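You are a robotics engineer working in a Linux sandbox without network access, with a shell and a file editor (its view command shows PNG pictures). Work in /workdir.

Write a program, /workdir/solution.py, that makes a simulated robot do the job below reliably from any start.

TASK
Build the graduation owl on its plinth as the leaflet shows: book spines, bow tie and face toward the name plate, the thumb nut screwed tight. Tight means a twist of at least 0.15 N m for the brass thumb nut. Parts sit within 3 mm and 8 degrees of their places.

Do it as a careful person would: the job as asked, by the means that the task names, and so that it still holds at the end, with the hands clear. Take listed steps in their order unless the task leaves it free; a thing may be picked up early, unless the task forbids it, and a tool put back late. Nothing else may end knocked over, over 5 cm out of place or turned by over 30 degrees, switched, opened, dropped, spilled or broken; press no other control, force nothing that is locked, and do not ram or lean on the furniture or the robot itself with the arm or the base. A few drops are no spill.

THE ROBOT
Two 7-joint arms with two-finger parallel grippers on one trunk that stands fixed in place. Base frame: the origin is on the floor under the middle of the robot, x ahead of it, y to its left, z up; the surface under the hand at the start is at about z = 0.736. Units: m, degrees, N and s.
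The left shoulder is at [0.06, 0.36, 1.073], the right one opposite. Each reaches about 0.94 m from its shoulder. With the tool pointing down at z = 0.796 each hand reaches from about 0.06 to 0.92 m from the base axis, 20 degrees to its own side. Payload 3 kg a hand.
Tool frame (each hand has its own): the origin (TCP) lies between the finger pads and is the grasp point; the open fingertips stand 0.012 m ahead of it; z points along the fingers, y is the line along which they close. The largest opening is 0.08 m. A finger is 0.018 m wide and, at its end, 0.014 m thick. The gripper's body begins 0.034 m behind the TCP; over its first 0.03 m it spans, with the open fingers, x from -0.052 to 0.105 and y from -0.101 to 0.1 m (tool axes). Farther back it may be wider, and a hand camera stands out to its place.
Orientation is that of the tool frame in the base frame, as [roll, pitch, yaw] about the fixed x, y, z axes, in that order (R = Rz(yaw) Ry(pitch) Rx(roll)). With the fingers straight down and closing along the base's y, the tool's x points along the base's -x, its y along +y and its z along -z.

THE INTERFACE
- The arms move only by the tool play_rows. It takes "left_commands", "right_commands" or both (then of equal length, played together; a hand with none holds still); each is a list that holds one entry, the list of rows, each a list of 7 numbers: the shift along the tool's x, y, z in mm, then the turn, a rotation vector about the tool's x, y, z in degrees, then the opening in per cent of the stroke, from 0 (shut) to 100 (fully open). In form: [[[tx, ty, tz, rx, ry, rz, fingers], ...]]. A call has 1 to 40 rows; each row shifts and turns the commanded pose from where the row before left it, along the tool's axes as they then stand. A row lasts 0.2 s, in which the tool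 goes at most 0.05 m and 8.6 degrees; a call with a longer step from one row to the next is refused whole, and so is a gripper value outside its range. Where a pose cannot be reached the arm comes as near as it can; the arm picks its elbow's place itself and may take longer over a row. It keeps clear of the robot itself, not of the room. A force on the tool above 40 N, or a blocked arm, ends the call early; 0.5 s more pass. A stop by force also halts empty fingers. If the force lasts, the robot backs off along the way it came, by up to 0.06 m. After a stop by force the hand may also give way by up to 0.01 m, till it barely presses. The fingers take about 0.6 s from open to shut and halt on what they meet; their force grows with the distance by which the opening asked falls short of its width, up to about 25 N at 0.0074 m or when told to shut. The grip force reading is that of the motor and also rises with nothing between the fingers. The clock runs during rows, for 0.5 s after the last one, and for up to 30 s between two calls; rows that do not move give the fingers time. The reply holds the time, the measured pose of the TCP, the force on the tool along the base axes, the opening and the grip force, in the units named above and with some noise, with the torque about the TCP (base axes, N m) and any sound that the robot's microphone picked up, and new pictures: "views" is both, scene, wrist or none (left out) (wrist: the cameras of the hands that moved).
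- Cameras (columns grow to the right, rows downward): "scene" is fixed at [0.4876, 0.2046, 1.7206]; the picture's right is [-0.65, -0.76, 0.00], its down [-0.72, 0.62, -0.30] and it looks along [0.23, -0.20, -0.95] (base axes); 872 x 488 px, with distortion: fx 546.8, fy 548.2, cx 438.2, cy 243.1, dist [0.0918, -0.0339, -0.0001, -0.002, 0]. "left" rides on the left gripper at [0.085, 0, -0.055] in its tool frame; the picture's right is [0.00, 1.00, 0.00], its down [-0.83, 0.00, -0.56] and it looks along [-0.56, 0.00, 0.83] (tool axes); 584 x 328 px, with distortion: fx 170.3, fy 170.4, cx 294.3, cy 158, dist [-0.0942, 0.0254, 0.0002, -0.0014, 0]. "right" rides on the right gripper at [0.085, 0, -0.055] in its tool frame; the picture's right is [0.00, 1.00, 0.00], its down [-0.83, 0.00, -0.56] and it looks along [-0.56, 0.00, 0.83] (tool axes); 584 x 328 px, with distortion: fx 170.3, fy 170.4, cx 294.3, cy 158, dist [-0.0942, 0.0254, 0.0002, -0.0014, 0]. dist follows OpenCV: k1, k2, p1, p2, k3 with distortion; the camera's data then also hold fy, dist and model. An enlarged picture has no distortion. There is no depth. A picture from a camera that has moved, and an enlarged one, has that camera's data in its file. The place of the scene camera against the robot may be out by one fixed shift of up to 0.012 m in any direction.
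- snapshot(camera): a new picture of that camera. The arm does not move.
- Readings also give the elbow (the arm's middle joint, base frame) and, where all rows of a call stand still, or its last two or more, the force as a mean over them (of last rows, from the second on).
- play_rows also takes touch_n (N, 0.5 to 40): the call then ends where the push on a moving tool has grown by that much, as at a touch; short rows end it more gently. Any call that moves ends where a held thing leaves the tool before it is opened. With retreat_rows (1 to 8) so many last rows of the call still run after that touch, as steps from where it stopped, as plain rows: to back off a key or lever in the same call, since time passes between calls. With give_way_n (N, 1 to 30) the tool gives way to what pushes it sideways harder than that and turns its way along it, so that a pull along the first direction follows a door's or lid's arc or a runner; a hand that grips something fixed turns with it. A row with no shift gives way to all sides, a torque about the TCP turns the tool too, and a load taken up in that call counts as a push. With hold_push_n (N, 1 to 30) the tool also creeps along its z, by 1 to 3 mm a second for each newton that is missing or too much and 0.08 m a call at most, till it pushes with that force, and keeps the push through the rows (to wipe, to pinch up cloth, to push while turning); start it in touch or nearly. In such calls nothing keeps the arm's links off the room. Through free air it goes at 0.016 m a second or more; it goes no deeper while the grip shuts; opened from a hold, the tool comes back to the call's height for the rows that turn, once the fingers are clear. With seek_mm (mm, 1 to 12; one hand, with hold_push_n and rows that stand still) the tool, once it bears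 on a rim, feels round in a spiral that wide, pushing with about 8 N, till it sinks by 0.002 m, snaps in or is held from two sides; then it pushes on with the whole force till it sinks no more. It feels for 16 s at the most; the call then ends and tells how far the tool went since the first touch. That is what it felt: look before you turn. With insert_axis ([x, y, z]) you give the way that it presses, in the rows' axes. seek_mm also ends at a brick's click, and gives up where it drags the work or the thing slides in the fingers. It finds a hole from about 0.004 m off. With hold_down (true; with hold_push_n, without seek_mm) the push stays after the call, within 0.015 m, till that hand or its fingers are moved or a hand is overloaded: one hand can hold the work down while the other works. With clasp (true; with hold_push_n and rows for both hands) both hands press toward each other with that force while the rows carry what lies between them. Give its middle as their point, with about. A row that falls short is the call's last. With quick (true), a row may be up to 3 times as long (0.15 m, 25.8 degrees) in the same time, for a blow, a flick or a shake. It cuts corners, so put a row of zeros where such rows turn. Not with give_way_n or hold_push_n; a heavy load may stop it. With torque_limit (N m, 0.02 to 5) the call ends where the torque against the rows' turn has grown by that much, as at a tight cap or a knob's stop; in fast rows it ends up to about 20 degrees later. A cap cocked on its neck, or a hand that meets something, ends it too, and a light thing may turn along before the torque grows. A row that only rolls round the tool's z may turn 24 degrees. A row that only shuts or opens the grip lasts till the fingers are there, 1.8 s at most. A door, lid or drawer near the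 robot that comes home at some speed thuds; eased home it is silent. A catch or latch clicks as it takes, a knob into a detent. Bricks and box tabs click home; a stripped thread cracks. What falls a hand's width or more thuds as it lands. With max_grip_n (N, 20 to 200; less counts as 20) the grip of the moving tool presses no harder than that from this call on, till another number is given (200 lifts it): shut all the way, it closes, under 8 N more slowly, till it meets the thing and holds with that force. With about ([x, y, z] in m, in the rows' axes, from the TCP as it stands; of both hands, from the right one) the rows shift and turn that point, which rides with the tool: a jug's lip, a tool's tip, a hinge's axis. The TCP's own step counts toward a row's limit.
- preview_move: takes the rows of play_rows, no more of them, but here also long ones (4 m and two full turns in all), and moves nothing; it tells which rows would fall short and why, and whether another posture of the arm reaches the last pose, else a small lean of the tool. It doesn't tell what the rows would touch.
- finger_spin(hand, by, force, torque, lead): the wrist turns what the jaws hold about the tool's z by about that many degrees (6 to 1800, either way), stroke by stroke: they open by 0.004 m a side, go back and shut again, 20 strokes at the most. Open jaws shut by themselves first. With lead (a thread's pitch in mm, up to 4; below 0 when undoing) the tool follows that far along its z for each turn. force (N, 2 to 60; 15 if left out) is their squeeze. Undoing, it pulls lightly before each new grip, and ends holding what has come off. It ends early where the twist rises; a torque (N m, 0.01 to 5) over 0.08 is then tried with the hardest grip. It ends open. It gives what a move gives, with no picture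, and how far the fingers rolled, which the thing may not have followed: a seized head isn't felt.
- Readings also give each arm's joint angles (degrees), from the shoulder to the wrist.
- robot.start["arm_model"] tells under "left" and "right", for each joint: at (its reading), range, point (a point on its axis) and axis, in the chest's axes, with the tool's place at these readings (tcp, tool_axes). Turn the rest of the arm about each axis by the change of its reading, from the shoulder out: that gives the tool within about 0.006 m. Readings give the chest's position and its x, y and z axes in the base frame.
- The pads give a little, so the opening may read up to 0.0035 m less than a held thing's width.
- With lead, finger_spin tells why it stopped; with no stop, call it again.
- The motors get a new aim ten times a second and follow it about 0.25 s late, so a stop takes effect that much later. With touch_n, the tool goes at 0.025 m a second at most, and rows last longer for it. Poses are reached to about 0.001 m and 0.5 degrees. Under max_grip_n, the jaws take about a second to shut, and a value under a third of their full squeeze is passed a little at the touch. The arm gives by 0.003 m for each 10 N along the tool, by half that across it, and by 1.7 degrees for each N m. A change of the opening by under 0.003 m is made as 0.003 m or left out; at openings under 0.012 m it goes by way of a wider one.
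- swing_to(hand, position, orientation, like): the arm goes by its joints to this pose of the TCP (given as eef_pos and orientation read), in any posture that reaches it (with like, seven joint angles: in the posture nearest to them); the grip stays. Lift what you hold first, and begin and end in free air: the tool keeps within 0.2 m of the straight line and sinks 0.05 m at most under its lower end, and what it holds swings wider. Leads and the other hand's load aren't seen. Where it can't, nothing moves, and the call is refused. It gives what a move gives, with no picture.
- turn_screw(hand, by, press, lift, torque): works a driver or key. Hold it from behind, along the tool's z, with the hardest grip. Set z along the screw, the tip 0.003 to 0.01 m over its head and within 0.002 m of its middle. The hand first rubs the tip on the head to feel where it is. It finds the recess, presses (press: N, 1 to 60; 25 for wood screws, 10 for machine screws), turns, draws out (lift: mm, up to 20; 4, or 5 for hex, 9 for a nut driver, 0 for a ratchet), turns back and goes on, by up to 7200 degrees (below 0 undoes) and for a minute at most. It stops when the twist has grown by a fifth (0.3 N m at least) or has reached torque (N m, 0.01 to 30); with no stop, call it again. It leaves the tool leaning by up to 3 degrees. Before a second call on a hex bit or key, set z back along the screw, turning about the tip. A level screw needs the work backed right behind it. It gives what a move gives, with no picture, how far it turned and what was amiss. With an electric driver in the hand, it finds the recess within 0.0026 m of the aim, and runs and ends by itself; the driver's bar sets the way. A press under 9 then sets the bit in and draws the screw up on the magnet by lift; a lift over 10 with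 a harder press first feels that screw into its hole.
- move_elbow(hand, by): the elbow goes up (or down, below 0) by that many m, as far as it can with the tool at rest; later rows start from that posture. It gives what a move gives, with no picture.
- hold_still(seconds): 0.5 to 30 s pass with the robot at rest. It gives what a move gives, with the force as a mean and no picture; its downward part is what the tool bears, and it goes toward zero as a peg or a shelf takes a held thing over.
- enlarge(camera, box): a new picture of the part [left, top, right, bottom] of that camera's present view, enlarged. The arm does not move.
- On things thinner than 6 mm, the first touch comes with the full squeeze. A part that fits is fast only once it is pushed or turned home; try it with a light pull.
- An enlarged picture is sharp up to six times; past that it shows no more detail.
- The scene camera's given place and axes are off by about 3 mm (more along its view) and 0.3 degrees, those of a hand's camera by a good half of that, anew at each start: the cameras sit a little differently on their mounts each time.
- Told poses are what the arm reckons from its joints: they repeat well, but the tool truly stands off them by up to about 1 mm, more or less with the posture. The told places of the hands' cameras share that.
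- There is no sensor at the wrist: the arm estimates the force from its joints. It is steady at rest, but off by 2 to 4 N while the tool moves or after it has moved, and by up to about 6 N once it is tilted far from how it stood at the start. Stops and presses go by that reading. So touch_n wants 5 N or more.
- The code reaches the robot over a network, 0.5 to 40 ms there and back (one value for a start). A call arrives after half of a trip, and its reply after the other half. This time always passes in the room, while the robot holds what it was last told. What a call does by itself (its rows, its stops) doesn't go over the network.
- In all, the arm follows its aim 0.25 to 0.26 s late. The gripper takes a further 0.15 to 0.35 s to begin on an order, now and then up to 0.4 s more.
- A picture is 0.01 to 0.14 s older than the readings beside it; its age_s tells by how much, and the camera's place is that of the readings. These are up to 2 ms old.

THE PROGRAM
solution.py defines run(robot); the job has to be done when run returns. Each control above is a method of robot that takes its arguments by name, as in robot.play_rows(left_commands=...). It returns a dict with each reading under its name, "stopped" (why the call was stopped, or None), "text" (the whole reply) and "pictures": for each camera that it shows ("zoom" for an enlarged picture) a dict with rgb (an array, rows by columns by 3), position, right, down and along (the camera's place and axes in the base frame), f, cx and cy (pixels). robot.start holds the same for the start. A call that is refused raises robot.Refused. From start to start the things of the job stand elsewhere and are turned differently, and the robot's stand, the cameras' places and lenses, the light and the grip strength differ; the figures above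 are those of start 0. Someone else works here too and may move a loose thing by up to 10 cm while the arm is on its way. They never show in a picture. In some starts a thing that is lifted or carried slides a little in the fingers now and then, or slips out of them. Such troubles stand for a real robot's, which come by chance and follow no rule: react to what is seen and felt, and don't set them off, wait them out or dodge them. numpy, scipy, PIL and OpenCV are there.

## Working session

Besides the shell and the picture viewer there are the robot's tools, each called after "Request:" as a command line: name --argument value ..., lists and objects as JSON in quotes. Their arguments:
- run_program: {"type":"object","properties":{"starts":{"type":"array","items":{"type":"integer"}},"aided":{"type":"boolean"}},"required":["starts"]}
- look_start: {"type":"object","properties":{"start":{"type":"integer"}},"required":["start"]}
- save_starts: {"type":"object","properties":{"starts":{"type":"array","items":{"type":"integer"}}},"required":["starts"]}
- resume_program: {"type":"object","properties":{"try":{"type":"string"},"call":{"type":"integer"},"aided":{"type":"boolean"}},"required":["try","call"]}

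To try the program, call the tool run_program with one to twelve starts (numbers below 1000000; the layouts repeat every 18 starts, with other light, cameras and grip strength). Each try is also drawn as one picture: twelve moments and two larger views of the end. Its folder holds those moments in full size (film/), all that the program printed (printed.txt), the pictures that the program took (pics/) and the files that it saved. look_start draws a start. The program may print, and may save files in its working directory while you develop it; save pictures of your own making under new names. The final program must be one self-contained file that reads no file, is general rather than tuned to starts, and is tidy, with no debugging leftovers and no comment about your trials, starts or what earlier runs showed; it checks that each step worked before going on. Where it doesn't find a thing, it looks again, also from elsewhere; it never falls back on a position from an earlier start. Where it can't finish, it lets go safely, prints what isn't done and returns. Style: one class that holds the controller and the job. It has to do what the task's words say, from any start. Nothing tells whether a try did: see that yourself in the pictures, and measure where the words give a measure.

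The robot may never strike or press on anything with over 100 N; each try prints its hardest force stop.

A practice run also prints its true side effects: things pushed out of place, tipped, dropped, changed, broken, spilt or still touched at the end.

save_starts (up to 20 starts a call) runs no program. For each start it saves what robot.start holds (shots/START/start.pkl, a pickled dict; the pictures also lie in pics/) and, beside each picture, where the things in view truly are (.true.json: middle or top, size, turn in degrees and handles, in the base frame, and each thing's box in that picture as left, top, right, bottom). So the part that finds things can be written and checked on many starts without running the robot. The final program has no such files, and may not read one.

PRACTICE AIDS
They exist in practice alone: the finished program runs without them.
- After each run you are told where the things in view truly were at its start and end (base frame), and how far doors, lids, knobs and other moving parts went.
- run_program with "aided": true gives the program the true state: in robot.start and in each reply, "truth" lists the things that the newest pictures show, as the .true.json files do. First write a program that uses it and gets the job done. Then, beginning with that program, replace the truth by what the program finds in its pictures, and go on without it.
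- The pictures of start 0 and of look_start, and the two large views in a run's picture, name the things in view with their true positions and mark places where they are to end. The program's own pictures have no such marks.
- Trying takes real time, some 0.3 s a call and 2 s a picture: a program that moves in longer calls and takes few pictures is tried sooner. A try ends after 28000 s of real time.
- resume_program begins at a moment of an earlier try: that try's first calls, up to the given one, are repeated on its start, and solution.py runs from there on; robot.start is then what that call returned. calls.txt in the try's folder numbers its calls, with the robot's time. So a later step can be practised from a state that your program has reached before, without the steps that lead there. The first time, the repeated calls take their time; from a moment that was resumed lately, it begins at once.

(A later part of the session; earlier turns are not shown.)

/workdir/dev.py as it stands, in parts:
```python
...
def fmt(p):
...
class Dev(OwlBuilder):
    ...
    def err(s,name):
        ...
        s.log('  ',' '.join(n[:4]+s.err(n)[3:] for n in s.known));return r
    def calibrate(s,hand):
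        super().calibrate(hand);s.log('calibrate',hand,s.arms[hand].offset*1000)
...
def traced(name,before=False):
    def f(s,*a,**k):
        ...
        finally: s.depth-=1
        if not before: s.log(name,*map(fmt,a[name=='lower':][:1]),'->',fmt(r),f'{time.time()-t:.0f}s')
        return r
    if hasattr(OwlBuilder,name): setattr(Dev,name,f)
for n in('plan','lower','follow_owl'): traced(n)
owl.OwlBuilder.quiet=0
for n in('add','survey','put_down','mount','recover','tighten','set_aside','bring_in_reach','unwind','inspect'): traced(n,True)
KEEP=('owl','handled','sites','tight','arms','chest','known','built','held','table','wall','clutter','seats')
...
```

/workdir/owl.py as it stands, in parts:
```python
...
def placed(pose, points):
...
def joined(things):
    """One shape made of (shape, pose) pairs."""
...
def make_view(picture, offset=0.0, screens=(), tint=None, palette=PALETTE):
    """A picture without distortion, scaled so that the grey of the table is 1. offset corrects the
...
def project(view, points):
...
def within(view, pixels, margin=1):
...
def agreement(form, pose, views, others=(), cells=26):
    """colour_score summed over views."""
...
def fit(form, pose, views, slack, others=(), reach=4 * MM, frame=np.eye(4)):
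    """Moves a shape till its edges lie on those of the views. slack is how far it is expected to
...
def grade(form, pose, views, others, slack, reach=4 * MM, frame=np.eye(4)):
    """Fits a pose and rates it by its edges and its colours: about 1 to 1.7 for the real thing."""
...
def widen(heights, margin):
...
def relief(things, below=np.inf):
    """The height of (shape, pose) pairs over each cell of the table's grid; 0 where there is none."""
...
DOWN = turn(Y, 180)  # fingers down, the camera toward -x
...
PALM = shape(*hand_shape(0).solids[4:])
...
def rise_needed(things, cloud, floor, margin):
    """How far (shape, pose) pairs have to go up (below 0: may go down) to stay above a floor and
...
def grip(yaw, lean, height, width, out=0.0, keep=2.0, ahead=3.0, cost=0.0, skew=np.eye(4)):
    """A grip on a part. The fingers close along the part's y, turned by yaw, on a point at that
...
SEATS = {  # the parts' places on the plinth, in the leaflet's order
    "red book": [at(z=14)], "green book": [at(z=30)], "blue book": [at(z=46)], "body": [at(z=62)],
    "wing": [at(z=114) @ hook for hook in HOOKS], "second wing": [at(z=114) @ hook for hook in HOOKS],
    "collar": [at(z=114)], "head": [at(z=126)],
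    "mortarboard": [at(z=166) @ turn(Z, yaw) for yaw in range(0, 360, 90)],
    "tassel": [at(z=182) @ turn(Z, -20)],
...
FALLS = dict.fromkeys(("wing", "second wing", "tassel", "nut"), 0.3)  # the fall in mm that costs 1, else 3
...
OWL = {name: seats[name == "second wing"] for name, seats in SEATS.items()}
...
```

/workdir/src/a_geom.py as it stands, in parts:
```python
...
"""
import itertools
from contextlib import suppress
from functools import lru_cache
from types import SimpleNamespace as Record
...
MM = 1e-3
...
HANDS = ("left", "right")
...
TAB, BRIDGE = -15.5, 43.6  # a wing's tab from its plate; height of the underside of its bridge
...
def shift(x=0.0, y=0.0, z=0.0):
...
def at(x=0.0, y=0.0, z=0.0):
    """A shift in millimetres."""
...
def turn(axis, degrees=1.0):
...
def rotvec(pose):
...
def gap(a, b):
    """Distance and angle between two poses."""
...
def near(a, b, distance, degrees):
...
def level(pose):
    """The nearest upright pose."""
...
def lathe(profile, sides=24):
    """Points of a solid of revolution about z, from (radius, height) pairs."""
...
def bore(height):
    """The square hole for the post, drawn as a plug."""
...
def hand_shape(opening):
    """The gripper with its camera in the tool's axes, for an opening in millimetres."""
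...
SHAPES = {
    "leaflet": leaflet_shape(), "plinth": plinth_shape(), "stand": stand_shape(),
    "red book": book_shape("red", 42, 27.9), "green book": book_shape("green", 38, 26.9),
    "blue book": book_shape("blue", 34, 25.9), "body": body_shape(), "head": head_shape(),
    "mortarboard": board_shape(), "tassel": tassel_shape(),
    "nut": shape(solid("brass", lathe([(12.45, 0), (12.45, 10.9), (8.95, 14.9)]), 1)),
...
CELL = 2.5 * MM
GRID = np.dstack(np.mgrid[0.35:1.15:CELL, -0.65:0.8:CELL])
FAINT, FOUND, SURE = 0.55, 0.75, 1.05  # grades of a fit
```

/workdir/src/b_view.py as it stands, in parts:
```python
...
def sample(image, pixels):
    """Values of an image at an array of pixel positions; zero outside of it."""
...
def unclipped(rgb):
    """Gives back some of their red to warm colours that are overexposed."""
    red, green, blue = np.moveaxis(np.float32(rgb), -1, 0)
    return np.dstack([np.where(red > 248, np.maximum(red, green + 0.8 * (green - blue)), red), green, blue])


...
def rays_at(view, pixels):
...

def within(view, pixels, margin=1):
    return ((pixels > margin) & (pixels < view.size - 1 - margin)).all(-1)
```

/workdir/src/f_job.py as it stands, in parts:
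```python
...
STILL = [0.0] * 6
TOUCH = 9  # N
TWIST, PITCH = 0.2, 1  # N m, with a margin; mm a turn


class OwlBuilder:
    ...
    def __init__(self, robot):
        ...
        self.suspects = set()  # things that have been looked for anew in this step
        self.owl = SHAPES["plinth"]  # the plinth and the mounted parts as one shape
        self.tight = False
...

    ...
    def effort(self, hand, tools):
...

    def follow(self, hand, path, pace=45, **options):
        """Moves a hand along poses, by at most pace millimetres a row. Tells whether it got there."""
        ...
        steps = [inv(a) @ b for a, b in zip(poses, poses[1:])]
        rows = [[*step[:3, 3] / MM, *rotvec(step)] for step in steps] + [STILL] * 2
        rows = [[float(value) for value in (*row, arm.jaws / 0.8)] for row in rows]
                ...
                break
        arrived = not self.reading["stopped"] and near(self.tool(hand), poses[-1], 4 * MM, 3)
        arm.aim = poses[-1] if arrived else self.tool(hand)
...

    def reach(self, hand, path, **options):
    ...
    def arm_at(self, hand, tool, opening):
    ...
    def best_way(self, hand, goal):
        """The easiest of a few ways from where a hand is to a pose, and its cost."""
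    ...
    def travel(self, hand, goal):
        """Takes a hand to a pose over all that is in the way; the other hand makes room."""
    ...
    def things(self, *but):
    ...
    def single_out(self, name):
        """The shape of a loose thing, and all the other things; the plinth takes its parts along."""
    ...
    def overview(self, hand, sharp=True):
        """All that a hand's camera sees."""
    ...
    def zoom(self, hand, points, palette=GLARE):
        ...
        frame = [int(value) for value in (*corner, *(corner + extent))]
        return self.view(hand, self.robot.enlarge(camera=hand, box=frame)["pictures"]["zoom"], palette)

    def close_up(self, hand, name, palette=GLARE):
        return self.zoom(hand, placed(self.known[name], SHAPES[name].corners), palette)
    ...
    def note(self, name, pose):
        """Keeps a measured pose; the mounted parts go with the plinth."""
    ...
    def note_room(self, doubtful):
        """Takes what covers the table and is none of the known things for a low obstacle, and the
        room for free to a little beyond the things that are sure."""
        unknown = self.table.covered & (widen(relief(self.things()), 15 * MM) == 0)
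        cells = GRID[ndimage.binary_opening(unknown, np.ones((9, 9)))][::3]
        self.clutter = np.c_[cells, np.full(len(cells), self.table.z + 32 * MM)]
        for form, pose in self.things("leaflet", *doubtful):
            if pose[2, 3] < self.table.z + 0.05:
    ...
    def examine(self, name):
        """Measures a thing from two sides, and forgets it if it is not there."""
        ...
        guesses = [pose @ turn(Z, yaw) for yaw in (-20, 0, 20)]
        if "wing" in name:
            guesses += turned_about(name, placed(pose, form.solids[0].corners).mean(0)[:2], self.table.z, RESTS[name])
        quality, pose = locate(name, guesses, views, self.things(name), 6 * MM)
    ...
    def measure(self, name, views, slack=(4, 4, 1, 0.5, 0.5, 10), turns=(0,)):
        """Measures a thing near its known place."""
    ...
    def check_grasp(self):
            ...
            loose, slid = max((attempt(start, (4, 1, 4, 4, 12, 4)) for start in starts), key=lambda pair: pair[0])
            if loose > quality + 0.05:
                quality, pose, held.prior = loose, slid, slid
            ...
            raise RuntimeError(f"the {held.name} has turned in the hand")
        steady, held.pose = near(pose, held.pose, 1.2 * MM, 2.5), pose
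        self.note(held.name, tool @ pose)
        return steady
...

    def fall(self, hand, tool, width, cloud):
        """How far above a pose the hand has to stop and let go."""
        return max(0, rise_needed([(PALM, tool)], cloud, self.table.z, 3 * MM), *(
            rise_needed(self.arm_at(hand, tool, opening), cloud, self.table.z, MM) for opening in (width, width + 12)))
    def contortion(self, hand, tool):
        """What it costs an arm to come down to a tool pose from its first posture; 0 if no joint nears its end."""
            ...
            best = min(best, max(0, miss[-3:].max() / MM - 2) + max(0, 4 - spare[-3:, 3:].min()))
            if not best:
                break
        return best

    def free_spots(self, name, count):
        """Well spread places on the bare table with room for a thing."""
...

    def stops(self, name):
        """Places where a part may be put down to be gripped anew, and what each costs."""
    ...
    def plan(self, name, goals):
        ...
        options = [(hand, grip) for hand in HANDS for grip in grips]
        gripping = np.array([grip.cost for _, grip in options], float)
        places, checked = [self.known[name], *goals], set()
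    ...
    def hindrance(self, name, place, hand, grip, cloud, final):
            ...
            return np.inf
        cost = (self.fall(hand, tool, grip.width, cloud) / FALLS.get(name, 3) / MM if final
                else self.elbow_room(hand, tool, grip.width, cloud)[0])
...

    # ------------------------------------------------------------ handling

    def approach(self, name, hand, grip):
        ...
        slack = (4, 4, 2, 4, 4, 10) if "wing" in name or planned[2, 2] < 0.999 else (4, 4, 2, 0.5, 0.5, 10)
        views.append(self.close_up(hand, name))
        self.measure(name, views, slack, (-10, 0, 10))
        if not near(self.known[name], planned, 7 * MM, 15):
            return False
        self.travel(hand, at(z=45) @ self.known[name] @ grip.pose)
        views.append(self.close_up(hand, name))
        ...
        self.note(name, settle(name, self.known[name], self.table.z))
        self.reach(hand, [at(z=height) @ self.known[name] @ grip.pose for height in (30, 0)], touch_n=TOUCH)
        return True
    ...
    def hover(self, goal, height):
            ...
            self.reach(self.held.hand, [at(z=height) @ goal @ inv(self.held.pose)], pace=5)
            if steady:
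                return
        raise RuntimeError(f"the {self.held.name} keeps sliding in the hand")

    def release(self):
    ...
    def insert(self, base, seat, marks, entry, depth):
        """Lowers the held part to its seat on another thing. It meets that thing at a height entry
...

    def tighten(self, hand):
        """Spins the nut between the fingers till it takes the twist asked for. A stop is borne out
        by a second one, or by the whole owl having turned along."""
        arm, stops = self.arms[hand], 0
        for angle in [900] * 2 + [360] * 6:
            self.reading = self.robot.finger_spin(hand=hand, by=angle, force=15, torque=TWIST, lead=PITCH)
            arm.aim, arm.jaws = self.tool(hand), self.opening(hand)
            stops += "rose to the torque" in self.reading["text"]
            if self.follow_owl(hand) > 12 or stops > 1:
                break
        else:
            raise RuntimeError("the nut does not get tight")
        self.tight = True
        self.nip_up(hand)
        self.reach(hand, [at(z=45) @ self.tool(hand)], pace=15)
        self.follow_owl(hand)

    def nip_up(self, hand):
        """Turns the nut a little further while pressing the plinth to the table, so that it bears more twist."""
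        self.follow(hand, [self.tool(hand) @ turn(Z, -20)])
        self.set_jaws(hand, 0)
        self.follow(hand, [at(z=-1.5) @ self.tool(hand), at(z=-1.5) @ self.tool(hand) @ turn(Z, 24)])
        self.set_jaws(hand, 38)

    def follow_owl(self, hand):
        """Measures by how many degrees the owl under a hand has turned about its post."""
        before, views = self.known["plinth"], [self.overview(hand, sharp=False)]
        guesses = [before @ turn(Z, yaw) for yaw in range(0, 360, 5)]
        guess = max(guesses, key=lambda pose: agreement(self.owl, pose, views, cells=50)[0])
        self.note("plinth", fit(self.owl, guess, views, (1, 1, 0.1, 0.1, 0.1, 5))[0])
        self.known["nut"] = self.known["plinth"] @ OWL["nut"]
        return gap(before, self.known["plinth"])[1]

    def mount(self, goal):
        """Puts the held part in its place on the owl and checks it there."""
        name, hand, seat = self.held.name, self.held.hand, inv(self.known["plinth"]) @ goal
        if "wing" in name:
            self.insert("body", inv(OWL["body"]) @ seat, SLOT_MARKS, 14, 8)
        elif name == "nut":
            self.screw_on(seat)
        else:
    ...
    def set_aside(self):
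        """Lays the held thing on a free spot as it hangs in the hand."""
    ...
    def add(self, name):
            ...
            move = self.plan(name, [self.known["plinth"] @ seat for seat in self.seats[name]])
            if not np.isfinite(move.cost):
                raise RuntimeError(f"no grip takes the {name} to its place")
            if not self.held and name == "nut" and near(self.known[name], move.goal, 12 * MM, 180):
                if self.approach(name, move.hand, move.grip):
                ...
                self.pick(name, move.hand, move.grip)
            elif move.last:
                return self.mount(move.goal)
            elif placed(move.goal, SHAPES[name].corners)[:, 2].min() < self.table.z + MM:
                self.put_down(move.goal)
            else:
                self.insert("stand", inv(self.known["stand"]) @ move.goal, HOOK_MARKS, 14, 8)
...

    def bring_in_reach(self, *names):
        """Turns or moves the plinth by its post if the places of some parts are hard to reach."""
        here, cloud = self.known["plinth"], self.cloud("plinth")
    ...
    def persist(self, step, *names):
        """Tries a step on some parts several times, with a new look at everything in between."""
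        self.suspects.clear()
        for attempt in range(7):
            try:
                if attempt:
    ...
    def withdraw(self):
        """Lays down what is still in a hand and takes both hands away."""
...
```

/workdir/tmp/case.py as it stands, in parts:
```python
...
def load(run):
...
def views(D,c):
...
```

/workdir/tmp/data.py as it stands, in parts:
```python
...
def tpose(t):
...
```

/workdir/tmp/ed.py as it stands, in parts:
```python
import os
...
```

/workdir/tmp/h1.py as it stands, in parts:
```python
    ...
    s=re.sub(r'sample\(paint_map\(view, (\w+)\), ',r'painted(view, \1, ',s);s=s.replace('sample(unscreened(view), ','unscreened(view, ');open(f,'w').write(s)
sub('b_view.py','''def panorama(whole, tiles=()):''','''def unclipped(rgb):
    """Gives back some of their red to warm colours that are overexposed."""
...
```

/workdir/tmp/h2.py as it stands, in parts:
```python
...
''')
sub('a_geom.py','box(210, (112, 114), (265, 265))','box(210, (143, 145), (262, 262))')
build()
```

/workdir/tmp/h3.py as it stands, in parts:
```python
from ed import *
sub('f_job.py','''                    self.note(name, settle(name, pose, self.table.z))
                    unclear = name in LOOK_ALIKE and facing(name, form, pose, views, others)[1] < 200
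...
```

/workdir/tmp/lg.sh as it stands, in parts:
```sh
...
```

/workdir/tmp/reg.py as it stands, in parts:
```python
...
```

View /workdir/tmp/a.jpg

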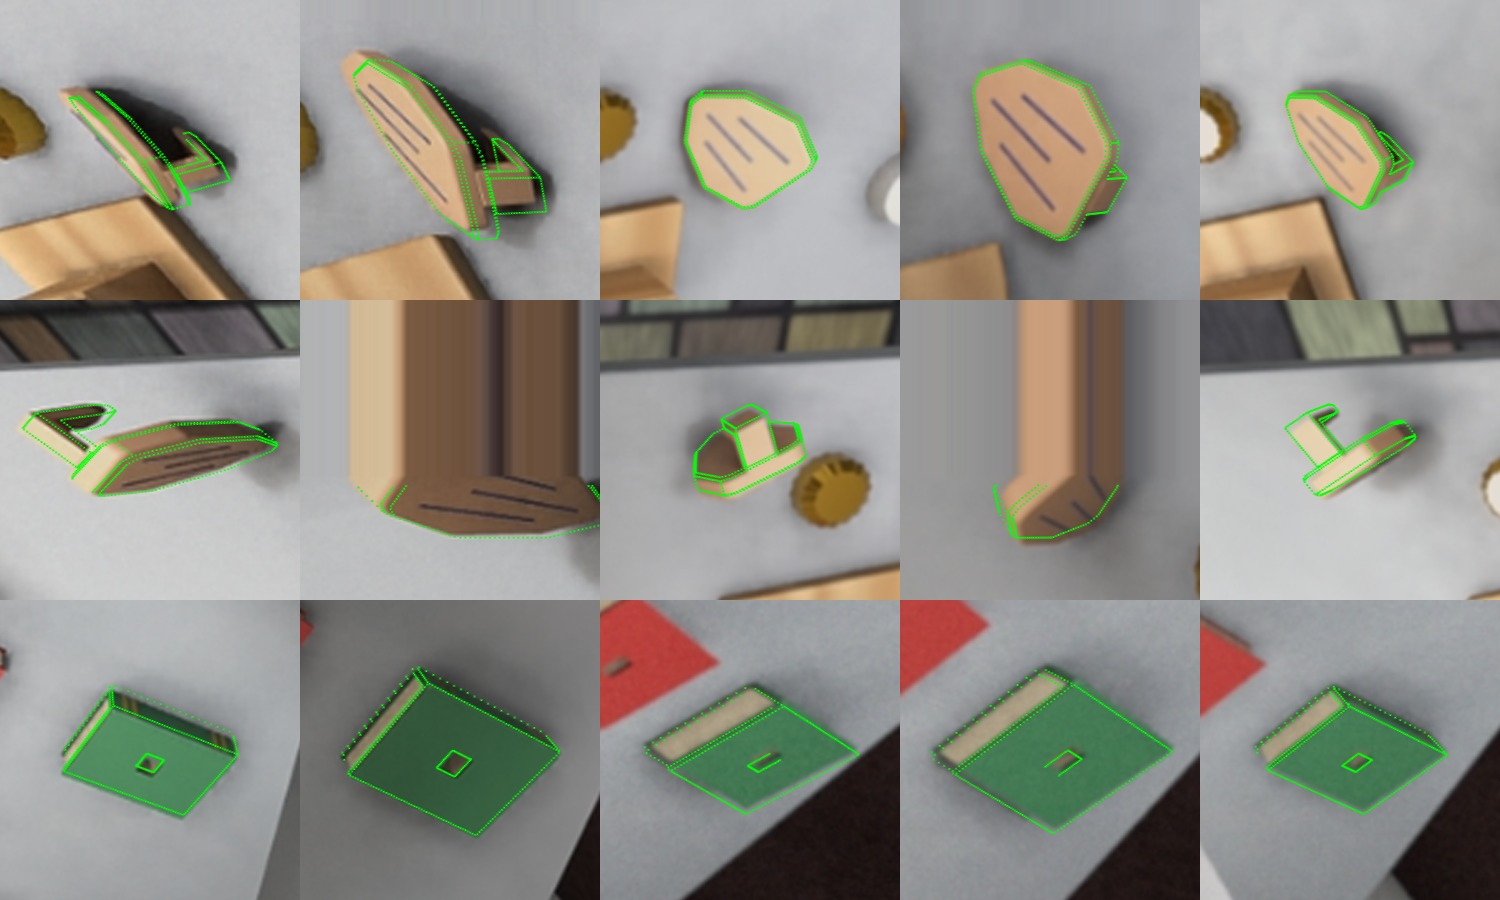

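```bash
cd /workdir/tmp && cat > t14.py <<'E'
from case import *
D=load('019_start3');K=pickle.load(open(f'lay/019_start3.pkl','rb'))['known']
for n,pt in(('second wing',(0,0,46.5)),('wing',(3.4,12,29)),('nut',(0,0,14.9))):
  P=placed(K[n],np.array([pt])*MM)
  for j in sorted((j for L in D['raw'].values() for j in L if num(j)<51),key=num):
    p=pic(j);v=make_view(p);q=project(v,P)[0]
    if within(v,q,5): print(n,num(j),q.round(),p['rgb'][int(q[1])-1:int(q[1])+2,int(q[0])-1:int(q[0])+2].mean((0,1)).round(),'max',np.percentile(p['rgb'].reshape(-1,3),99.98,axis=0),'grey',(p['rgb'][0,0]/v.rgb[0,0]).round())
E
python t14.py
```

```text
second wing 8 [ 76. 257.] [234. 218. 182.] max [241.   239.   238.81] grey [183. 184. 188.]
second wing 17 [95.  7.] [238. 212. 173.] max [246. 243. 242.] grey [196. 197. 201.]
second wing 32 [470. 255.] [252. 237. 204.] max [255. 255. 255.] grey [128. 131. 137.]
second wing 33 [ 21. 255.] [243. 230. 198.] max [246. 255. 255.] grey [179. 188. 200.]
second wing 41 [163.  10.] [207. 168. 137.] max [234. 241. 247.] grey [164. 170. 177.]
second wing 48 [508. 256.] [239. 233. 206.] max [255. 252. 255.] grey [177. 184. 192.]
second wing 49 [ 62. 255.] [255. 249. 220.] max [255. 255. 255.] grey [158. 163. 172.]
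wing 8 [279. 290.] [185. 176. 175.] max [241.   239.   238.81] grey [183. 184. 188.]
wing 17 [349.  93.] [197. 171. 153.] max [246. 243. 242.] grey [196. 197. 201.]
wing 32 [553. 287.] [249. 220. 183.] max [255. 255. 255.] grey [128. 131. 137.]
wing 33 [105. 288.] [241. 213. 177.] max [246. 255. 255.] grey [179. 188. 200.]
wing 41 [323.  95.] [192. 152. 120.] max [234. 241. 247.] grey [164. 170. 177.]
wing 49 [201. 288.] [239. 202. 171.] max [255. 255. 255.] grey [158. 163. 172.]
nut 8 [202. 269.] [158. 119.  40.] max [241.   239.   238.81] grey [183. 184. 188.]
nut 17 [255.  58.] [165. 125.  40.] max [246. 243. 242.] grey [196. 197. 201.]
nut 32 [504. 267.] [164. 127.  43.] max [255. 255. 255.] grey [128. 131. 137.]
nut 33 [ 56. 268.] [158. 122.  41.] max [246. 255. 255.] grey [179. 188. 200.]
nut 41 [250.  60.] [230. 241. 182.] max [234. 241. 247.] grey [164. 170. 177.]
nut 49 [140. 268.] [255. 255. 255.] max [255. 255. 255.] grey [158. 163. 172.]
```

```bash
cd /workdir/tmp && cat > h4.py <<'E'
from ed import *
sub('b_view.py','''    return np.dstack([np.where(red > 248, np.maximum(red, green + 0.8 * (green - blue)), red), green, blue])''','''    clipped = (red > max(215, 0.93 * np.percentile(red, 99.9))) & (green > 1.07 * blue)
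    return np.dstack([np.maximum(red, clipped * (green + 0.85 * (green - blue))), green, blue])''')
build()
E
python h4.py; export OMP_NUM_THREADS=1; python sv.py;python reg.py measure wing 019_start0 019_start4; python reg.py measure nut 019_start0 019_start11;python reg.py measure tassel 019_start0 019_start11
```

```text
019_start0 10s lea1.16t1 pli1.41 sta1.39 red1.44 gre1.26 blu1.26 bod1.15 hea1.10 mor1.11 tas1.26 nut1.38 col1.39 win1.27 sec1.14
019_start10 10s lea1.43t0 pli1.27 sta1.38 red1.58 gre1.18 blu1.45 bod1.14 hea1.12 mor0.84? tas1.38 nut1.37 col1.24 win1.37 sec1.24
019_start11 9s lea1.21t1 pli1.28 sta1.36 red1.39 gre1.66 blu1.34 bod1.23 hea1.21 mor1.20 tas1.17 nut1.35 col1.33 win1.10 sec1.16
019_start3 12s lea1.24t1 pli1.46 sta1.35 red1.25 gre1.44 blu1.21 bod1.09 hea1.07 mor1.30 tas1.11 nut0.96 col1.36 win0.85? sec0.97
019_start4 9s lea1.19t1 pli1.51 sta1.32 red1.47 gre1.22 blu1.49 bod1.12 hea1.11 mor1.32 tas1.34 nut1.19 col1.27 win1.17 sec1.10
019_start6 11s lea1.19t2 pli1.25 sta1.21 red1.14 gre1.09ERR4,1 blu0.93? bod1.09 hea0.97ERR4,-15 mor1.09ERR4,1 tas1.05 nut1.06 col1.26ERR4,-0 win1.21ERR4,0 sec1.11
020_start19 9s lea1.26t1 pli1.46 sta1.32 red1.51 gre1.24 blu1.11 bod1.02 hea1.13 mor1.33 tas1.31 nut1.30 col1.39 win1.18 sec1.12
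020_start25 9s lea1.32t2 pli1.50 sta1.28 red1.39 gre1.16 blu1.32 bod1.08 hea1.19 mor1.45 tas1.48 nut1.29 col1.51 win1.29 sec1.21
020_start27 9s lea1.25t1 pli1.46 sta1.31 red1.32 gre1.17 blu1.40 bod1.20 hea1.09 mor1.19 tas1.25 nut1.26 col1.43 win1.37 sec1.15
020_start30 9s lea1.44t0 pli1.43 sta1.29 red1.27 gre1.20 blu1.26 bod1.19 hea1.06 mor0.87? tas1.48 nut1.14 col1.22 win1.28 sec1.26
020_start33 10s lea1.23t1 pli1.50 sta1.29 red1.44 gre1.50 blu1.26 bod1.15 hea1.09ERR1,-14 mor0.80? tas1.21 nut1.37 col1.34 win1.14 sec1.02
019_start0 47:1.37 48:1.40/1.44 52:1.22 53:1.21/1.21 56:1.24 57:1.22/1.20 60:1.26 61:1.23/1.21 64:1.23 65:1.15/1.17 68:1.24 69:1.22/1.22 82:1.43 83:1.40/1.38 90:1.15 91:1.48 92:1.42/1.41 98:1.53 99:1.56/1.59 102:1.34 103:1.35/1.49 109:1.45
019_start4 42:1.40 43:1.36/1.35 49:0.89 51:1.23 52:1.19/1.16 58:1.43 59:1.50 60:1.47/1.44 66:1.38 67:1.44/1.49 73:1.07
019_start0 166:1.66 167:1.60/1.54 170:1.76 171:1.67/1.68 176:1.66
019_start11 106:1.74 107:1.73/1.73 110:1.81 111:1.73/1.74 116:1.62 118:1.66 119:1.63/1.64
019_start0 154:1.72 155:1.69/1.73 165:1.59
019_start11 87:1.68 88:1.67/1.67 105:1.63
```

```bash
cd /workdir/tmp && cat > t15.py <<'E'
from case import *
# camera offsets implied by the truth, against the calibration
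for run in [f.split('/')[-2] for f in sorted(glob.glob('/workdir/runs/019_*/cases.pkl')+glob.glob('/workdir/runs/020_*/cases.pkl'))]:
    D=load(run);c=D['cases'][0];V=views(D,c);A=restored(run,-1).arms
    T=[tpose(t) for n,L in c['truth'].items() for t in L if t['tilt']<2 and n in('plinth','red book','green book','blue book','mortarboard','stand','nut')]
    form=joined([(SHAPES[n],p) for n,p in T]);o=[]
    for h,vs in(('left',V[:2]),('right',V[2:])):
        p,s=fit(form,np.eye(4),vs,(6,6,6,.01,.01,.01),reach=5*MM);o.append(f'{h} cal{A[h].offset*1e3} resid{p[:3,3]*1e3} {s:.2f}')
    np.set_printoptions(precision=1);print(run,*o)
E
python t15.py
```

```text
019_start0 left cal[-3.86  1.37  0.64] resid[-0.19 -0.47  0.61] 0.54 right cal[0.66 0.79 0.64] resid[-0.36 -1.58 -1.14] 0.52
019_start10 left cal[-1.3 -0.7 -1.1] resid[ 0.2 -0.4 -0. ] 0.54 right cal[ 2.   1.7 -1.2] resid[-0.1  1.1  1.9] 0.55
019_start11 left cal[-1.4  0.3 -0.1] resid[-1.7 -0.  -0.5] 0.58 right cal[ 0.8  1.  -0.4] resid[-1.3 -0.3 -0.7] 0.50
019_start3 left cal[-1.1 -1.1 -2.1] resid[-2.6 -1.2  1. ] 0.58 right cal[-0.3  1.5 -0.5] resid[-0.7  0.5  0.2] 0.54
019_start4 left cal[-1.9  0.4 -1.7] resid[-0.8 -0.7 -0.3] 0.59 right cal[0.  2.2 1.8] resid[-1.3 -1.1 -1.3] 0.52
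019_start6 left cal[-2.1 -0.5  0.7] resid[ 0.4 -0.7  1.7] 0.53 right cal[ 4.   0.5 -3.9] resid[-1.9 -1.  -2. ] 0.49
020_start19 left cal[-2.   1.1  1.2] resid[-0.3 -0.8  0.6] 0.49 right cal[ 0.8 -1.   0.8] resid[-0.9 -0.3  0.8] 0.52
020_start25 left cal[ 2.   0.9 -2.1] resid[-1.6 -1.7  1.2] 0.57 right cal[0.1 1.2 2.3] resid[ 0.9 -1.6 -0.6] 0.58
020_start27 left cal[-2.   0.3  2. ] resid[-0.6  0.9  0.1] 0.59 right cal[-0.3  0.   1.2] resid[-1.7 -0.5 -1.2] 0.54
020_start30 left cal[-1.9 -0.9 -2.5] resid[-1.6 -0.4 -0.7] 0.45 right cal[-1.7  2.7  2.9] resid[-2.5 -0.  -0. ] 0.48
020_start33 left cal[-1.3 -0.5  0.2] resid[-0.7 -0.9  0.8] 0.60 right cal[-0.7  0.8  1.4] resid[ 0.  -0.6 -0.2] 0.49
```

```bash
cd /workdir/tmp && cat > h5.py <<'E'
from ed import *
J='f_job.py'
sub('a_geom.py','import itertools\n','import itertools\nfrom collections import Counter\n')
sub(J,'TWIST, PITCH = 0.2, 1  # N m, with a margin; mm a turn\n','''SNUG, TWIST = 0.05, 0.18  # N m: the nut has come down; it is tight, with a margin
PITCH, FLAT = 1, 45  # mm a turn of the thread; degrees from one flat of the nut to the next
AWKWARD = 40  # the cost of a plan above which things are rearranged first
''')
sub(J,'''        self.owl = SHAPES["plinth"]''','''        self.tried = Counter()  # how often each grip has been tried in this step
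        self.owl = SHAPES["plinth"]''')
sub(J,'''    def follow(self, hand, path, pace=45, **options):''','''    def play(self, hand, rows, **options):
        """Plays rows of shifts and turns, with the opening that the fingers are meant to have."""
        rows = [[float(value) for value in (*row, self.arms[hand].jaws / 0.8)] for row in rows]
        for first in range(0, len(rows), 40):
            self.reading = self.robot.play_rows(**{hand + "_commands": [rows[first:first + 40]]}, **options)
            if self.reading["stopped"]:
                break

    def follow(self, hand, path, pace=45, **options):''')
between(J,'''        rows = [[*step[:3, 3] / MM''','''        arrived =''','''        self.play(hand, [[*step[:3, 3] / MM, *rotvec(step)] for step in steps] + [STILL] * 2)
''')
# exposure
between(J,'''        return self.view(hand, self.robot.enlarge(camera=hand, box=frame)''','''    def close_up(''','''        picture = self.robot.enlarge(camera=hand, box=frame)["pictures"]["zoom"]
        view = self.view(hand, dict(picture, rgb=unclipped(picture["rgb"])), palette)
        if "mortarboard" in self.known and norm(self.known["mortarboard"][:3, 3] - points.mean(0)) < 0.06:
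            match_exposure(view, self.overview(hand, sharp=False))  # close up, black would pass for grey
        return view

''')
sub('b_view.py','def within(view','''def match_exposure(view, whole):
    """Gives an enlarged view the brightness that the same part has in the whole view."""
    pixels = np.argwhere(np.ones(view.size // 12)) * 12 + 6
    there = project(whole, view.position + rays_at(view, pixels))
    view.rgb *= np.median(sample(whole.rgb, there[None])) / np.median(sample(view.rgb, pixels[None]))


def within(view''')
# clutter
between(J,'''        cells = GRID[ndimage.binary_opening''','''        for form, pose in self.things("leaflet"''','''        unknown = ndimage.binary_opening(unknown, np.ones((9, 9)))
        heights = np.where(ndimage.distance_transform_edt(unknown) * CELL > 28 * MM, 50, 32)
        self.clutter = np.dstack([GRID, self.table.z + heights * MM])[unknown][::3]
''')
sub(J,'''for a low obstacle, and the
        room for free''','''for a low obstacle, higher
        in its middle, and the room for free''')
sub(J,'''        if "wing" in name:
            guesses += turned''','''        if "wing" in name or name == "collar":
            guesses += turned''')
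# grasp
sub(J,'if loose > quality + 0.05:','if loose > max(quality, FOUND - 0.1) + 0.1:')
sub(J,'''        steady, held.pose = near(pose, held.pose, 1.2 * MM, 2.5), pose
''','''        tip, degrees = (at(TAB, 0, 30), 6) if "wing" in held.name else (np.eye(4), 2.5)
        steady, held.pose = near(pose @ tip, held.pose @ tip, 1.2 * MM, degrees), pose
''')
sub(J,'''            if steady:
                return
        raise RuntimeError(f"the {self.held.name} keeps sliding in the hand")
''','''            if steady:
                return
''')
sub(J,'''        views.append(self.close_up(hand, name))
        self.measure(name, views, slack, (-6, 0, 6))
''','''        views.append(self.close_up(hand, name))
        self.measure(name, views, slack, (-6, 0, 6))
        if grade(SHAPES[name], self.known[name], views[1:], self.things(name), (1, 1, 1, 1, 1, 2))[0] < FAINT:
            raise RuntimeError(f"the {name} has just been moved")
''')
# planning
sub(J,'''    def fall(self, hand, tool, width, cloud):
        """How far above a pose the hand has to stop and let go."""
        return max(0, rise_needed([(PALM, tool)], cloud, self.table.z, 3 * MM), *(''','''    def fall(self, hand, tool, width, cloud, margin=3):
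        """How far above a pose the hand has to stop and let go, to keep its palm clear by a margin."""
        return max(0, rise_needed([(PALM, tool)], cloud, self.table.z, margin * MM), *(''')
sub(J,'''        cost = (self.fall(hand, tool, grip.width, cloud) / FALLS''','''        margin = 10 if "wing" in name and not self.held else 3  # a wing turns a little as it is gripped
        cost = (self.fall(hand, tool, grip.width, cloud, margin) / FALLS''')
sub(J,'np.array([grip.cost for _, grip in options], float)','np.array([grip.cost + 3 * self.tried[hand, id(grip)] for hand, grip in options], float)')
sub(J,'''        self.reach(hand, [at(z=height) @ self.known[name] @ grip.pose for height in (30, 0)]''','''        self.tried[hand, id(grip)] += 1
        self.reach(hand, [at(z=height) @ self.known[name] @ grip.pose for height in (30, 0)]''')
sub(J,'        self.suspects.clear()\n','        self.suspects.clear()\n        self.tried.clear()\n')
between(J,'    def free_spots(','    def stops(','''    def appeal(self, name):
        """For each cell of the table, the room that a thing has there and how handy the place is."""
        own = widen(relief([(SHAPES[name], self.known[name])]), 8 * MM) > 0
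        taken = relief(self.single_out(name)[1]) > 0
        room = ndimage.distance_transform_edt((self.table.bare | own & (not self.held)) & ~taken) * CELL
        merit = np.minimum(room, 0.09) - 0.25 * abs(GRID[..., 0] - 0.66) - 0.08 * abs(GRID[..., 1])
        return room, merit - norm(GRID - np.clip(GRID, np.min(self.sites, 0), np.max(self.sites, 0)), axis=-1)

    def free_spots(self, name, count):
        """Well spread places on the bare table with room for a thing."""
        (room, merit), spots = self.appeal(name), []
        merit[room < SHAPES[name].radius + 6 * MM] = -np.inf
        while len(spots) < count and np.isfinite(merit.max()):
            spots.append(GRID[np.unravel_index(merit.argmax(), merit.shape)])
            merit[norm(GRID - spots[-1], axis=-1) < 0.08] = -np.inf
        return spots

''')
sub(J,'''    # ------------------------------------------------------------ handling
''','''    def plan_slide(self, name):
        """A hand, the pose of its shut fingers on top of a part, and a free way to slide the part to a handier place."""
        form, pose, cloud = SHAPES[name], self.known[name], self.cloud(name)
        skin, top = placed(pose, form.skin), placed(pose, form.solids[2 * (name == "collar")].corners).mean(0)
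        tools = [shift(*top) @ turn(Z, yaw) @ DOWN @ turn(Y, lean) @ at(9 * np.sign(lean), 0, -12)
                 for yaw in range(0, 360, 20) for lean in (0, 25, -25, 45)]
        tools = np.array([shift(z=rise_needed([(hand_shape(0), tool)], skin, 0, 0)) @ tool for tool in tools])
        moves = lathe([(30, 0), (50, 0), (75, 0), (100, 0)]) * MM
        cells = (top[1::-1] + moves[None, :, 1::-1] - GRID[0, 0, ::-1]) / CELL
        room, merit = (sample(layer, cells)[0] for layer in self.appeal(name))
        for move in moves[np.argsort(-merit)][room[np.argsort(-merit)] > form.radius / 2]:
            steps = [shift(*move * share) for share in np.linspace(0, 1, 6)]
            if rise_needed([(form, step @ pose) for step in steps[1:]], cloud, 0, MM) > 0:
                continue
            costs = np.array([self.effort(hand, tools) + self.effort(hand, steps[-1] @ tools) for hand in HANDS])
            for side, k in sorted(np.argwhere(np.isfinite(costs)), key=lambda index: costs[tuple(index)]):
                swept = [piece for step in steps for piece in self.arm_at(HANDS[side], step @ tools[k], 0)]
                if rise_needed(swept, cloud, self.table.z, 3 * MM) <= 0 and self.contortion(HANDS[side], tools[k]) < 1:
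                    return Record(hand=HANDS[side], touch=inv(pose) @ tools[k], move=steps[-1])
        return None

    # ------------------------------------------------------------ handling

    def slide_out(self, name):
        """Draws a part that is hard to grip over the table, under the shut fingertips. Tells whether it could."""
        slide = self.plan_slide(name)
        if not slide:
            return False
        self.arms[slide.hand].jaws = 0
        self.travel(slide.hand, at(z=60) @ self.known[name] @ slide.touch)
        self.measure(name, [self.close_up(slide.hand, name)], (4, 4, 0.5, 0.5, 0.5, 10))
        tool = self.known[name] @ slide.touch
        self.reach(slide.hand, [at(z=20) @ tool, at(z=5) @ tool], touch_n=TOUCH)
        self.follow(slide.hand, [at(z=-4) @ tool], pace=2)
        self.follow(slide.hand, [at(z=-2) @ slide.move @ tool], touch_n=2 * TOUCH)
        self.note(name, shift(*(self.tool(slide.hand) - tool)[:2, 3]) @ self.known[name])
        self.follow(slide.hand, [at(z=50) @ self.tool(slide.hand)], pace=15)
        self.arms[slide.hand].jaws = 80
        self.examine(name)
        return True
''')
between(J,'    def tighten(self','    def mount(','''    def tighten(self, hand):
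        """Screws the nut between the fingers down till it has borne the twist asked for twice."""
        self.spin_down(hand)
        twists = []
        while sum(twist > TWIST for twist in twists) < 2:
            if len(twists) == 8:
                raise RuntimeError("the nut does not get tight")
            twists.append(self.nip_up(hand))
            self.follow_owl(hand)
        self.tight = True
        self.reach(hand, [at(z=35) @ self.tool(hand)], pace=15)

    def spin_down(self, hand):
        """Spins the nut till its twist rises twice running or the owl turns along."""
        arm, stops = self.arms[hand], 0
        for _ in range(12):
            self.reading = self.robot.finger_spin(hand=hand, by=40 if stops else 450, force=15, torque=SNUG, lead=PITCH)
            arm.aim, arm.jaws = self.tool(hand), 36
            stops = (stops + 1) * ("twist" in self.reading["text"])
            if self.follow_owl(hand) > 30 or stops == 2:
                return
            over = self.known["nut"][:3, 3] + 16.5 * MM * Z
            self.follow(hand, [shift(*(over - arm.aim[:3, 3])) @ level(arm.aim @ DOWN) @ DOWN])
        raise RuntimeError("the nut does not come down the thread")

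    def nip_up(self, hand):
        """Turns the nut on by one flat while the fingertips, on both sides of the tassel's cord, press
        the owl to the table. Gives the twist that the nut bore."""
        starts = [self.known["tassel"] @ at(z=12) @ turn(Z, yaw + FLAT / 2) @ DOWN for yaw in (0, 180)]
        start = min(starts, key=lambda tool: sum(self.best_way(hand, tool @ turn(Z, by))[0] for by in (0, FLAT)))
        self.travel(hand, at(z=25) @ start)
        self.reach(hand, [at(z=6) @ start], touch_n=TOUCH)
        self.follow(hand, [start], pace=4)
        self.play(hand, [[0, 0, 4, 0, 0, 0]] * 2)
        twists = []
        for self.arms[hand].jaws, rows in ((0, [[0, 0, 0, 0, 0, FLAT / 6]] * 6), (36, [STILL])):
            self.play(hand, [STILL] * 3 + rows)
            twists.append(self.reading[hand + "_wrist_torque"][2])
        self.play(hand, [[0, 0, 0, 0, 0, -4], STILL, [0, 0, -18, 0, 0, 0]])  # rubs the board back on its play
        self.arms[hand].aim = self.tool(hand)
        return twists[0] - twists[1]

    def follow_owl(self, hand):
        """Measures the owl anew under a hand that works on its nut. Gives the degrees that it has turned."""
        before, nut = self.known["plinth"], [(SHAPES["nut"], self.known["nut"])]
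        views = [self.overview(hand, sharp=False), self.close_up(hand, "mortarboard")]
        guesses = [before @ turn(Z, yaw) for yaw in range(0, 360, 5)]
        guess = max(guesses, key=lambda pose: agreement(self.owl, pose, views, nut, 50)[0])
        self.note("plinth", level(fit(self.owl, guess, views, (4, 4, 0.1, 0.1, 0.1, 5), nut, 6 * MM)[0]))
        self.known["nut"] = self.known["plinth"] @ OWL["nut"]
        return gap(before, self.known["plinth"])[1]

''')
between(J,'''            if not np.isfinite(move.cost):
                raise RuntimeError(f"no grip''','''            if not self.held and name == "nut"''','''            if move.cost > AWKWARD and self.rearrange(name):
                continue
            if not np.isfinite(move.cost):
                raise RuntimeError(f"no grip takes the {name} to its place")
''')
sub(J,'''    def bring_in_reach(self, *names):
        """Turns or moves the plinth by its post if the places of some parts are hard to reach."""''','''    def rearrange(self, name):
        """Makes a part easier to mount by moving the plinth or the part. Tells whether anything was moved."""
        self.tried["rearranging"] += 1
        if self.tried["rearranging"] > 5:
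            return False
        if self.held:
            self.set_aside()
            return True
        return "head" not in self.built and self.bring_in_reach(*set(SEATS) - set(self.built)) or self.slide_out(name)

    def bring_in_reach(self, *names):
        """Turns or moves the plinth by its post if the places of some parts are hard to reach. Tells whether it did."""''')
sub(J,'''            if not best:
                return
''','''            if not best:
                break
''')
sub(J,'''                if move.last:
                    return

''','''                if move.last:
                    return True
        return False

''')
build()
E
python h5.py; cd ..; sed -i "s/for n in('plan','lower','follow_owl')/for n in('plan','lower','follow_owl','nip_up')/; s/'unwind','inspect')/'unwind','inspect','slide_out')/" dev.py; python - <<'E'
s=open('/workdir/dev.py').read()
s=s.replace("    def calibrate(s,hand):","""    def rel(s):
        T=s.robot.truth
        if 'plinth' not in T: return ''
        return ' '.join(f"{n[:3]}{(T[n][0]['yaw']-T['plinth'][0]['yaw']+m/2)%m-m/2:.0f}" for n,m in(('collar',360),('head',360),('mortarboard',90),('tassel',360),('nut',360)))+f" h{(T['nut'][0]['centre'][2]-T['plinth'][0]['centre'][2])*1e3:.0f} "+s.err('plinth')
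    def calibrate(s,hand):""")
s=s.replace("fmt(r),f'{time.time()-t:.0f}s')","fmt(r),f'{time.time()-t:.0f}s',*([s.rel(),fmt(s.tool(a[0]))] if name=='follow_owl' else []))")
open('/workdir/dev.py','w').write(s)
E
cat > solution.py <<'E'
import sys; sys.path.insert(0,'/workdir')
import dev
from dev import *
def job(d):
    h='left';R=d.robot;arm=d.arms[h];arm.aim=d.tool(h);arm.jaws=36;d.known['nut']=d.known['plinth']@OWL['nut']
    d.follow_owl(h);d.follow(h,[shift(*(d.known['nut'][:3,3]+.0165*Z-arm.aim[:3,3]))@arm.aim])
    try: d.tighten(h)
    except RuntimeError: pass
    for _ in range(4): d.nip_up(h);d.follow_owl(h)
    d.withdraw()
def run(robot): dev.run(robot,job,'/workdir/runs/019_start0/state759.pkl')
E
```

```text
(no output)
```

Request:
resume_program --try "021_start0" --call 808 --aided true

```text
start 0: the program ran to its end; ended at 1449 s after 116 calls; force stops 0; side effects: none; picture: runs/025_start0/film.png
truly, at the start (base frame, m): owl plinth middle [0.615, 0.029, 0.834], turned -21.0 degrees; red wooden book middle [0.643, 0.234, 0.744], turned -7.0 degrees; green wooden book middle [0.613, 0.331, 0.744], turned 68.0 degrees; blue wooden book middle [0.787, 0.116, 0.744], turned 156.0 degrees; owl body middle [0.742, 0.219, 0.762], turned 13.0 degrees; owl wing middle [0.828, -0.253, 0.759], turned 24.0 degrees; owl wing middle [0.802, -0.186, 0.759], turned -113.0 degrees; bow tie collar middle [0.608, -0.247, 0.742], turned -14.0 degrees; owl head middle [0.806, -0.014, 0.756], turned -18.0 degrees; mortarboard middle [0.838, -0.152, 0.744], turned -77.0 degrees; gold tassel middle [0.654, -0.133, 0.772], turned -113.0 degrees; brass thumb nut middle [0.727, 0.01, 0.743], turned -4.0 degrees; crayon box middle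 [0.571, -0.331, 0.749], turned -97.0 degrees; wing stand middle [0.622, -0.118, 0.765], turned -113.0 degrees; raisin box middle [0.564, -0.426, 0.749], turned -94.0 degrees; sticker box middle [0.557, -0.521, 0.749], turned -91.0 degrees
truly, at the end (base frame, m): owl plinth middle [0.608, 0.028, 0.834], turned 176.0 degrees; red wooden book middle [0.607, 0.028, 0.758], turned 176.0 degrees; green wooden book middle [0.607, 0.028, 0.774], turned 177.0 degrees; blue wooden book middle [0.607, 0.028, 0.789], turned 175.0 degrees; owl body middle [0.607, 0.028, 0.823], turned 176.0 degrees; owl wing middle [0.583, 0.03, 0.829], turned 176.0 degrees; owl wing middle [0.632, 0.027, 0.829], turned -4.0 degrees; bow tie collar middle [0.608, 0.035, 0.855], turned 175.0 degrees; owl head middle [0.608, 0.031, 0.881], turned 175.0 degrees; mortarboard middle [0.607, 0.028, 0.909], turned -6.0 degrees; gold tassel middle [0.588, 0.037, 0.907], turned 158.0 degrees; brass thumb nut middle [0.608, 0.028, 0.931], turned 151.0 degrees; raisin box middle [0.564, -0.426, 0.749], turned -94.0 degrees; crayon box middle [0.571, -0.331, 0.749], turned -97.0 degrees; sticker box middle [0.557, -0.521, 0.749], turned -91.0 degrees; wing stand middle [0.62, -0.118, 0.765], turned -113.0 degrees
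```

```bash
cd /workdir; sh tmp/lg.sh 025_start0 200; tail -5 runs/025_start0/printed.txt
```

```text
 3 1196 follow_owl left -> 14.77 4s col0 hea0 mor0 tas-18 nut-171 h98 err[1.9 0.8 -0.0 y1 T0] (594.0,31.2,935.3 y29.0 t179.5)
 4 1200 TIGHTEN left
 5 1260 !! finger_spin ['fingers rolled: 334.0', 'strokes: 8', 'stopped: the twist at the wrist rose to the torque asked for'] [8.6, 24.2, 24.1, 108.4, -11.3, 50.5, -64.6]
 8 1260 follow_owl left -> 15.70 4s col0 hea0 mor0 tas-17 nut-167 h97 err[1.0 0.7 -0.0 y0 T0] (596.6,36.8,937.4 y77.2 t178.9)
 10 1277 !! finger_spin ['fingers rolled: 8.0', 'strokes: 2', 'stopped: the twist at the wrist rose to the torque asked for'] [8.0, 23.9, 24.9, 108.8, -12.9, 50.1, -70.7]
 13 1277 follow_owl left -> 0.00 4s col0 hea0 mor0 tas-17 nut-163 h97 err[0.9 0.9 0.0 y0 T0] (596.8,36.9,939.9 y70.0 t180.0)
 20 1294 nip_up left -> 0.16 48s
 23 1294 follow_owl left -> 0.10 4s col0 hea0 mor0 tas-17 nut153 h97 err[-0.4 0.7 0.0 y-0 T0] (596.7,37.7,940.1 y125.5 t179.8)
 30 1310 nip_up left -> 0.11 45s
 33 1310 follow_owl left -> 0.17 4s col0 hea0 mor0 tas-17 nut111 h97 err[0.2 1.0 0.0 y0 T0] (597.0,36.8,939.4 y125.3 t179.9)
 40 1325 nip_up left -> 0.12 39s
 43 1325 follow_owl left -> 1.40 3s col0 hea0 mor-1 tas-17 nut72 h97 err[-0.1 1.1 0.0 y-0 T0] (596.3,36.1,939.5 y125.6 t179.7)
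 50 1340 nip_up left -> 0.16 41s
 53 1340 follow_owl left -> 1.33 4s col-1 hea-2 mor-2 tas-19 nut26 h97 err[-0.7 0.7 0.0 y-1 T0] (597.5,36.8,939.0 y124.2 t179.9)
 60 1356 nip_up left -> 0.26 43s
 63 1356 follow_owl left -> 1.03 4s col-1 hea-1 mor-2 tas-18 nut-16 h97 err[-0.4 1.3 0.0 y-1 T0] (597.3,35.8,938.4 y122.5 t179.9)
 70 1371 nip_up left -> 0.21 29s
 73 1371 follow_owl left -> 29.20 4s col-1 hea-2 mor-2 tas-19 nut-16 h97 err[0.0 1.1 0.0 y0 T0] (598.0,35.5,939.2 y121.8 t179.9)
 81 1391 nip_up left -> 0.33 48s
 84 1391 follow_owl left -> 42.05 4s col-1 hea-2 mor-2 tas-19 nut-16 h97 err[-0.9 -1.4 -6.9 y-1 T0] (597.7,34.7,937.2 y92.5 t179.7)
 91 1410 nip_up left -> 0.46 58s
 94 1410 follow_owl left -> 44.04 4s col-1 hea-1 mor-2 tas-18 nut-15 h96 err[-2.4 0.5 -9.9 y-2 T1] (597.1,32.8,939.7 y50.4 t179.8)
 101 1424 nip_up left -> 0.40 48s
 104 1424 follow_owl left -> 13.47 3s col-1 hea-1 mor-2 tas-18 nut-25 h97 err[1.5 1.8 0.1 y-0 T0] (600.3,29.7,940.2 y6.5 t179.7)
 111 1438 nip_up left -> 0.73 39s
 114 1438 follow_owl left -> 35.02 3s col-1 hea-1 mor-2 tas-18 nut-25 h97 err[0.9 1.3 0.1 y1 T0] (606.8,29.8,938.9 y-6.9 t179.9)
 114 1438 RECOVER
 116 1449 END real 658 built 10
```

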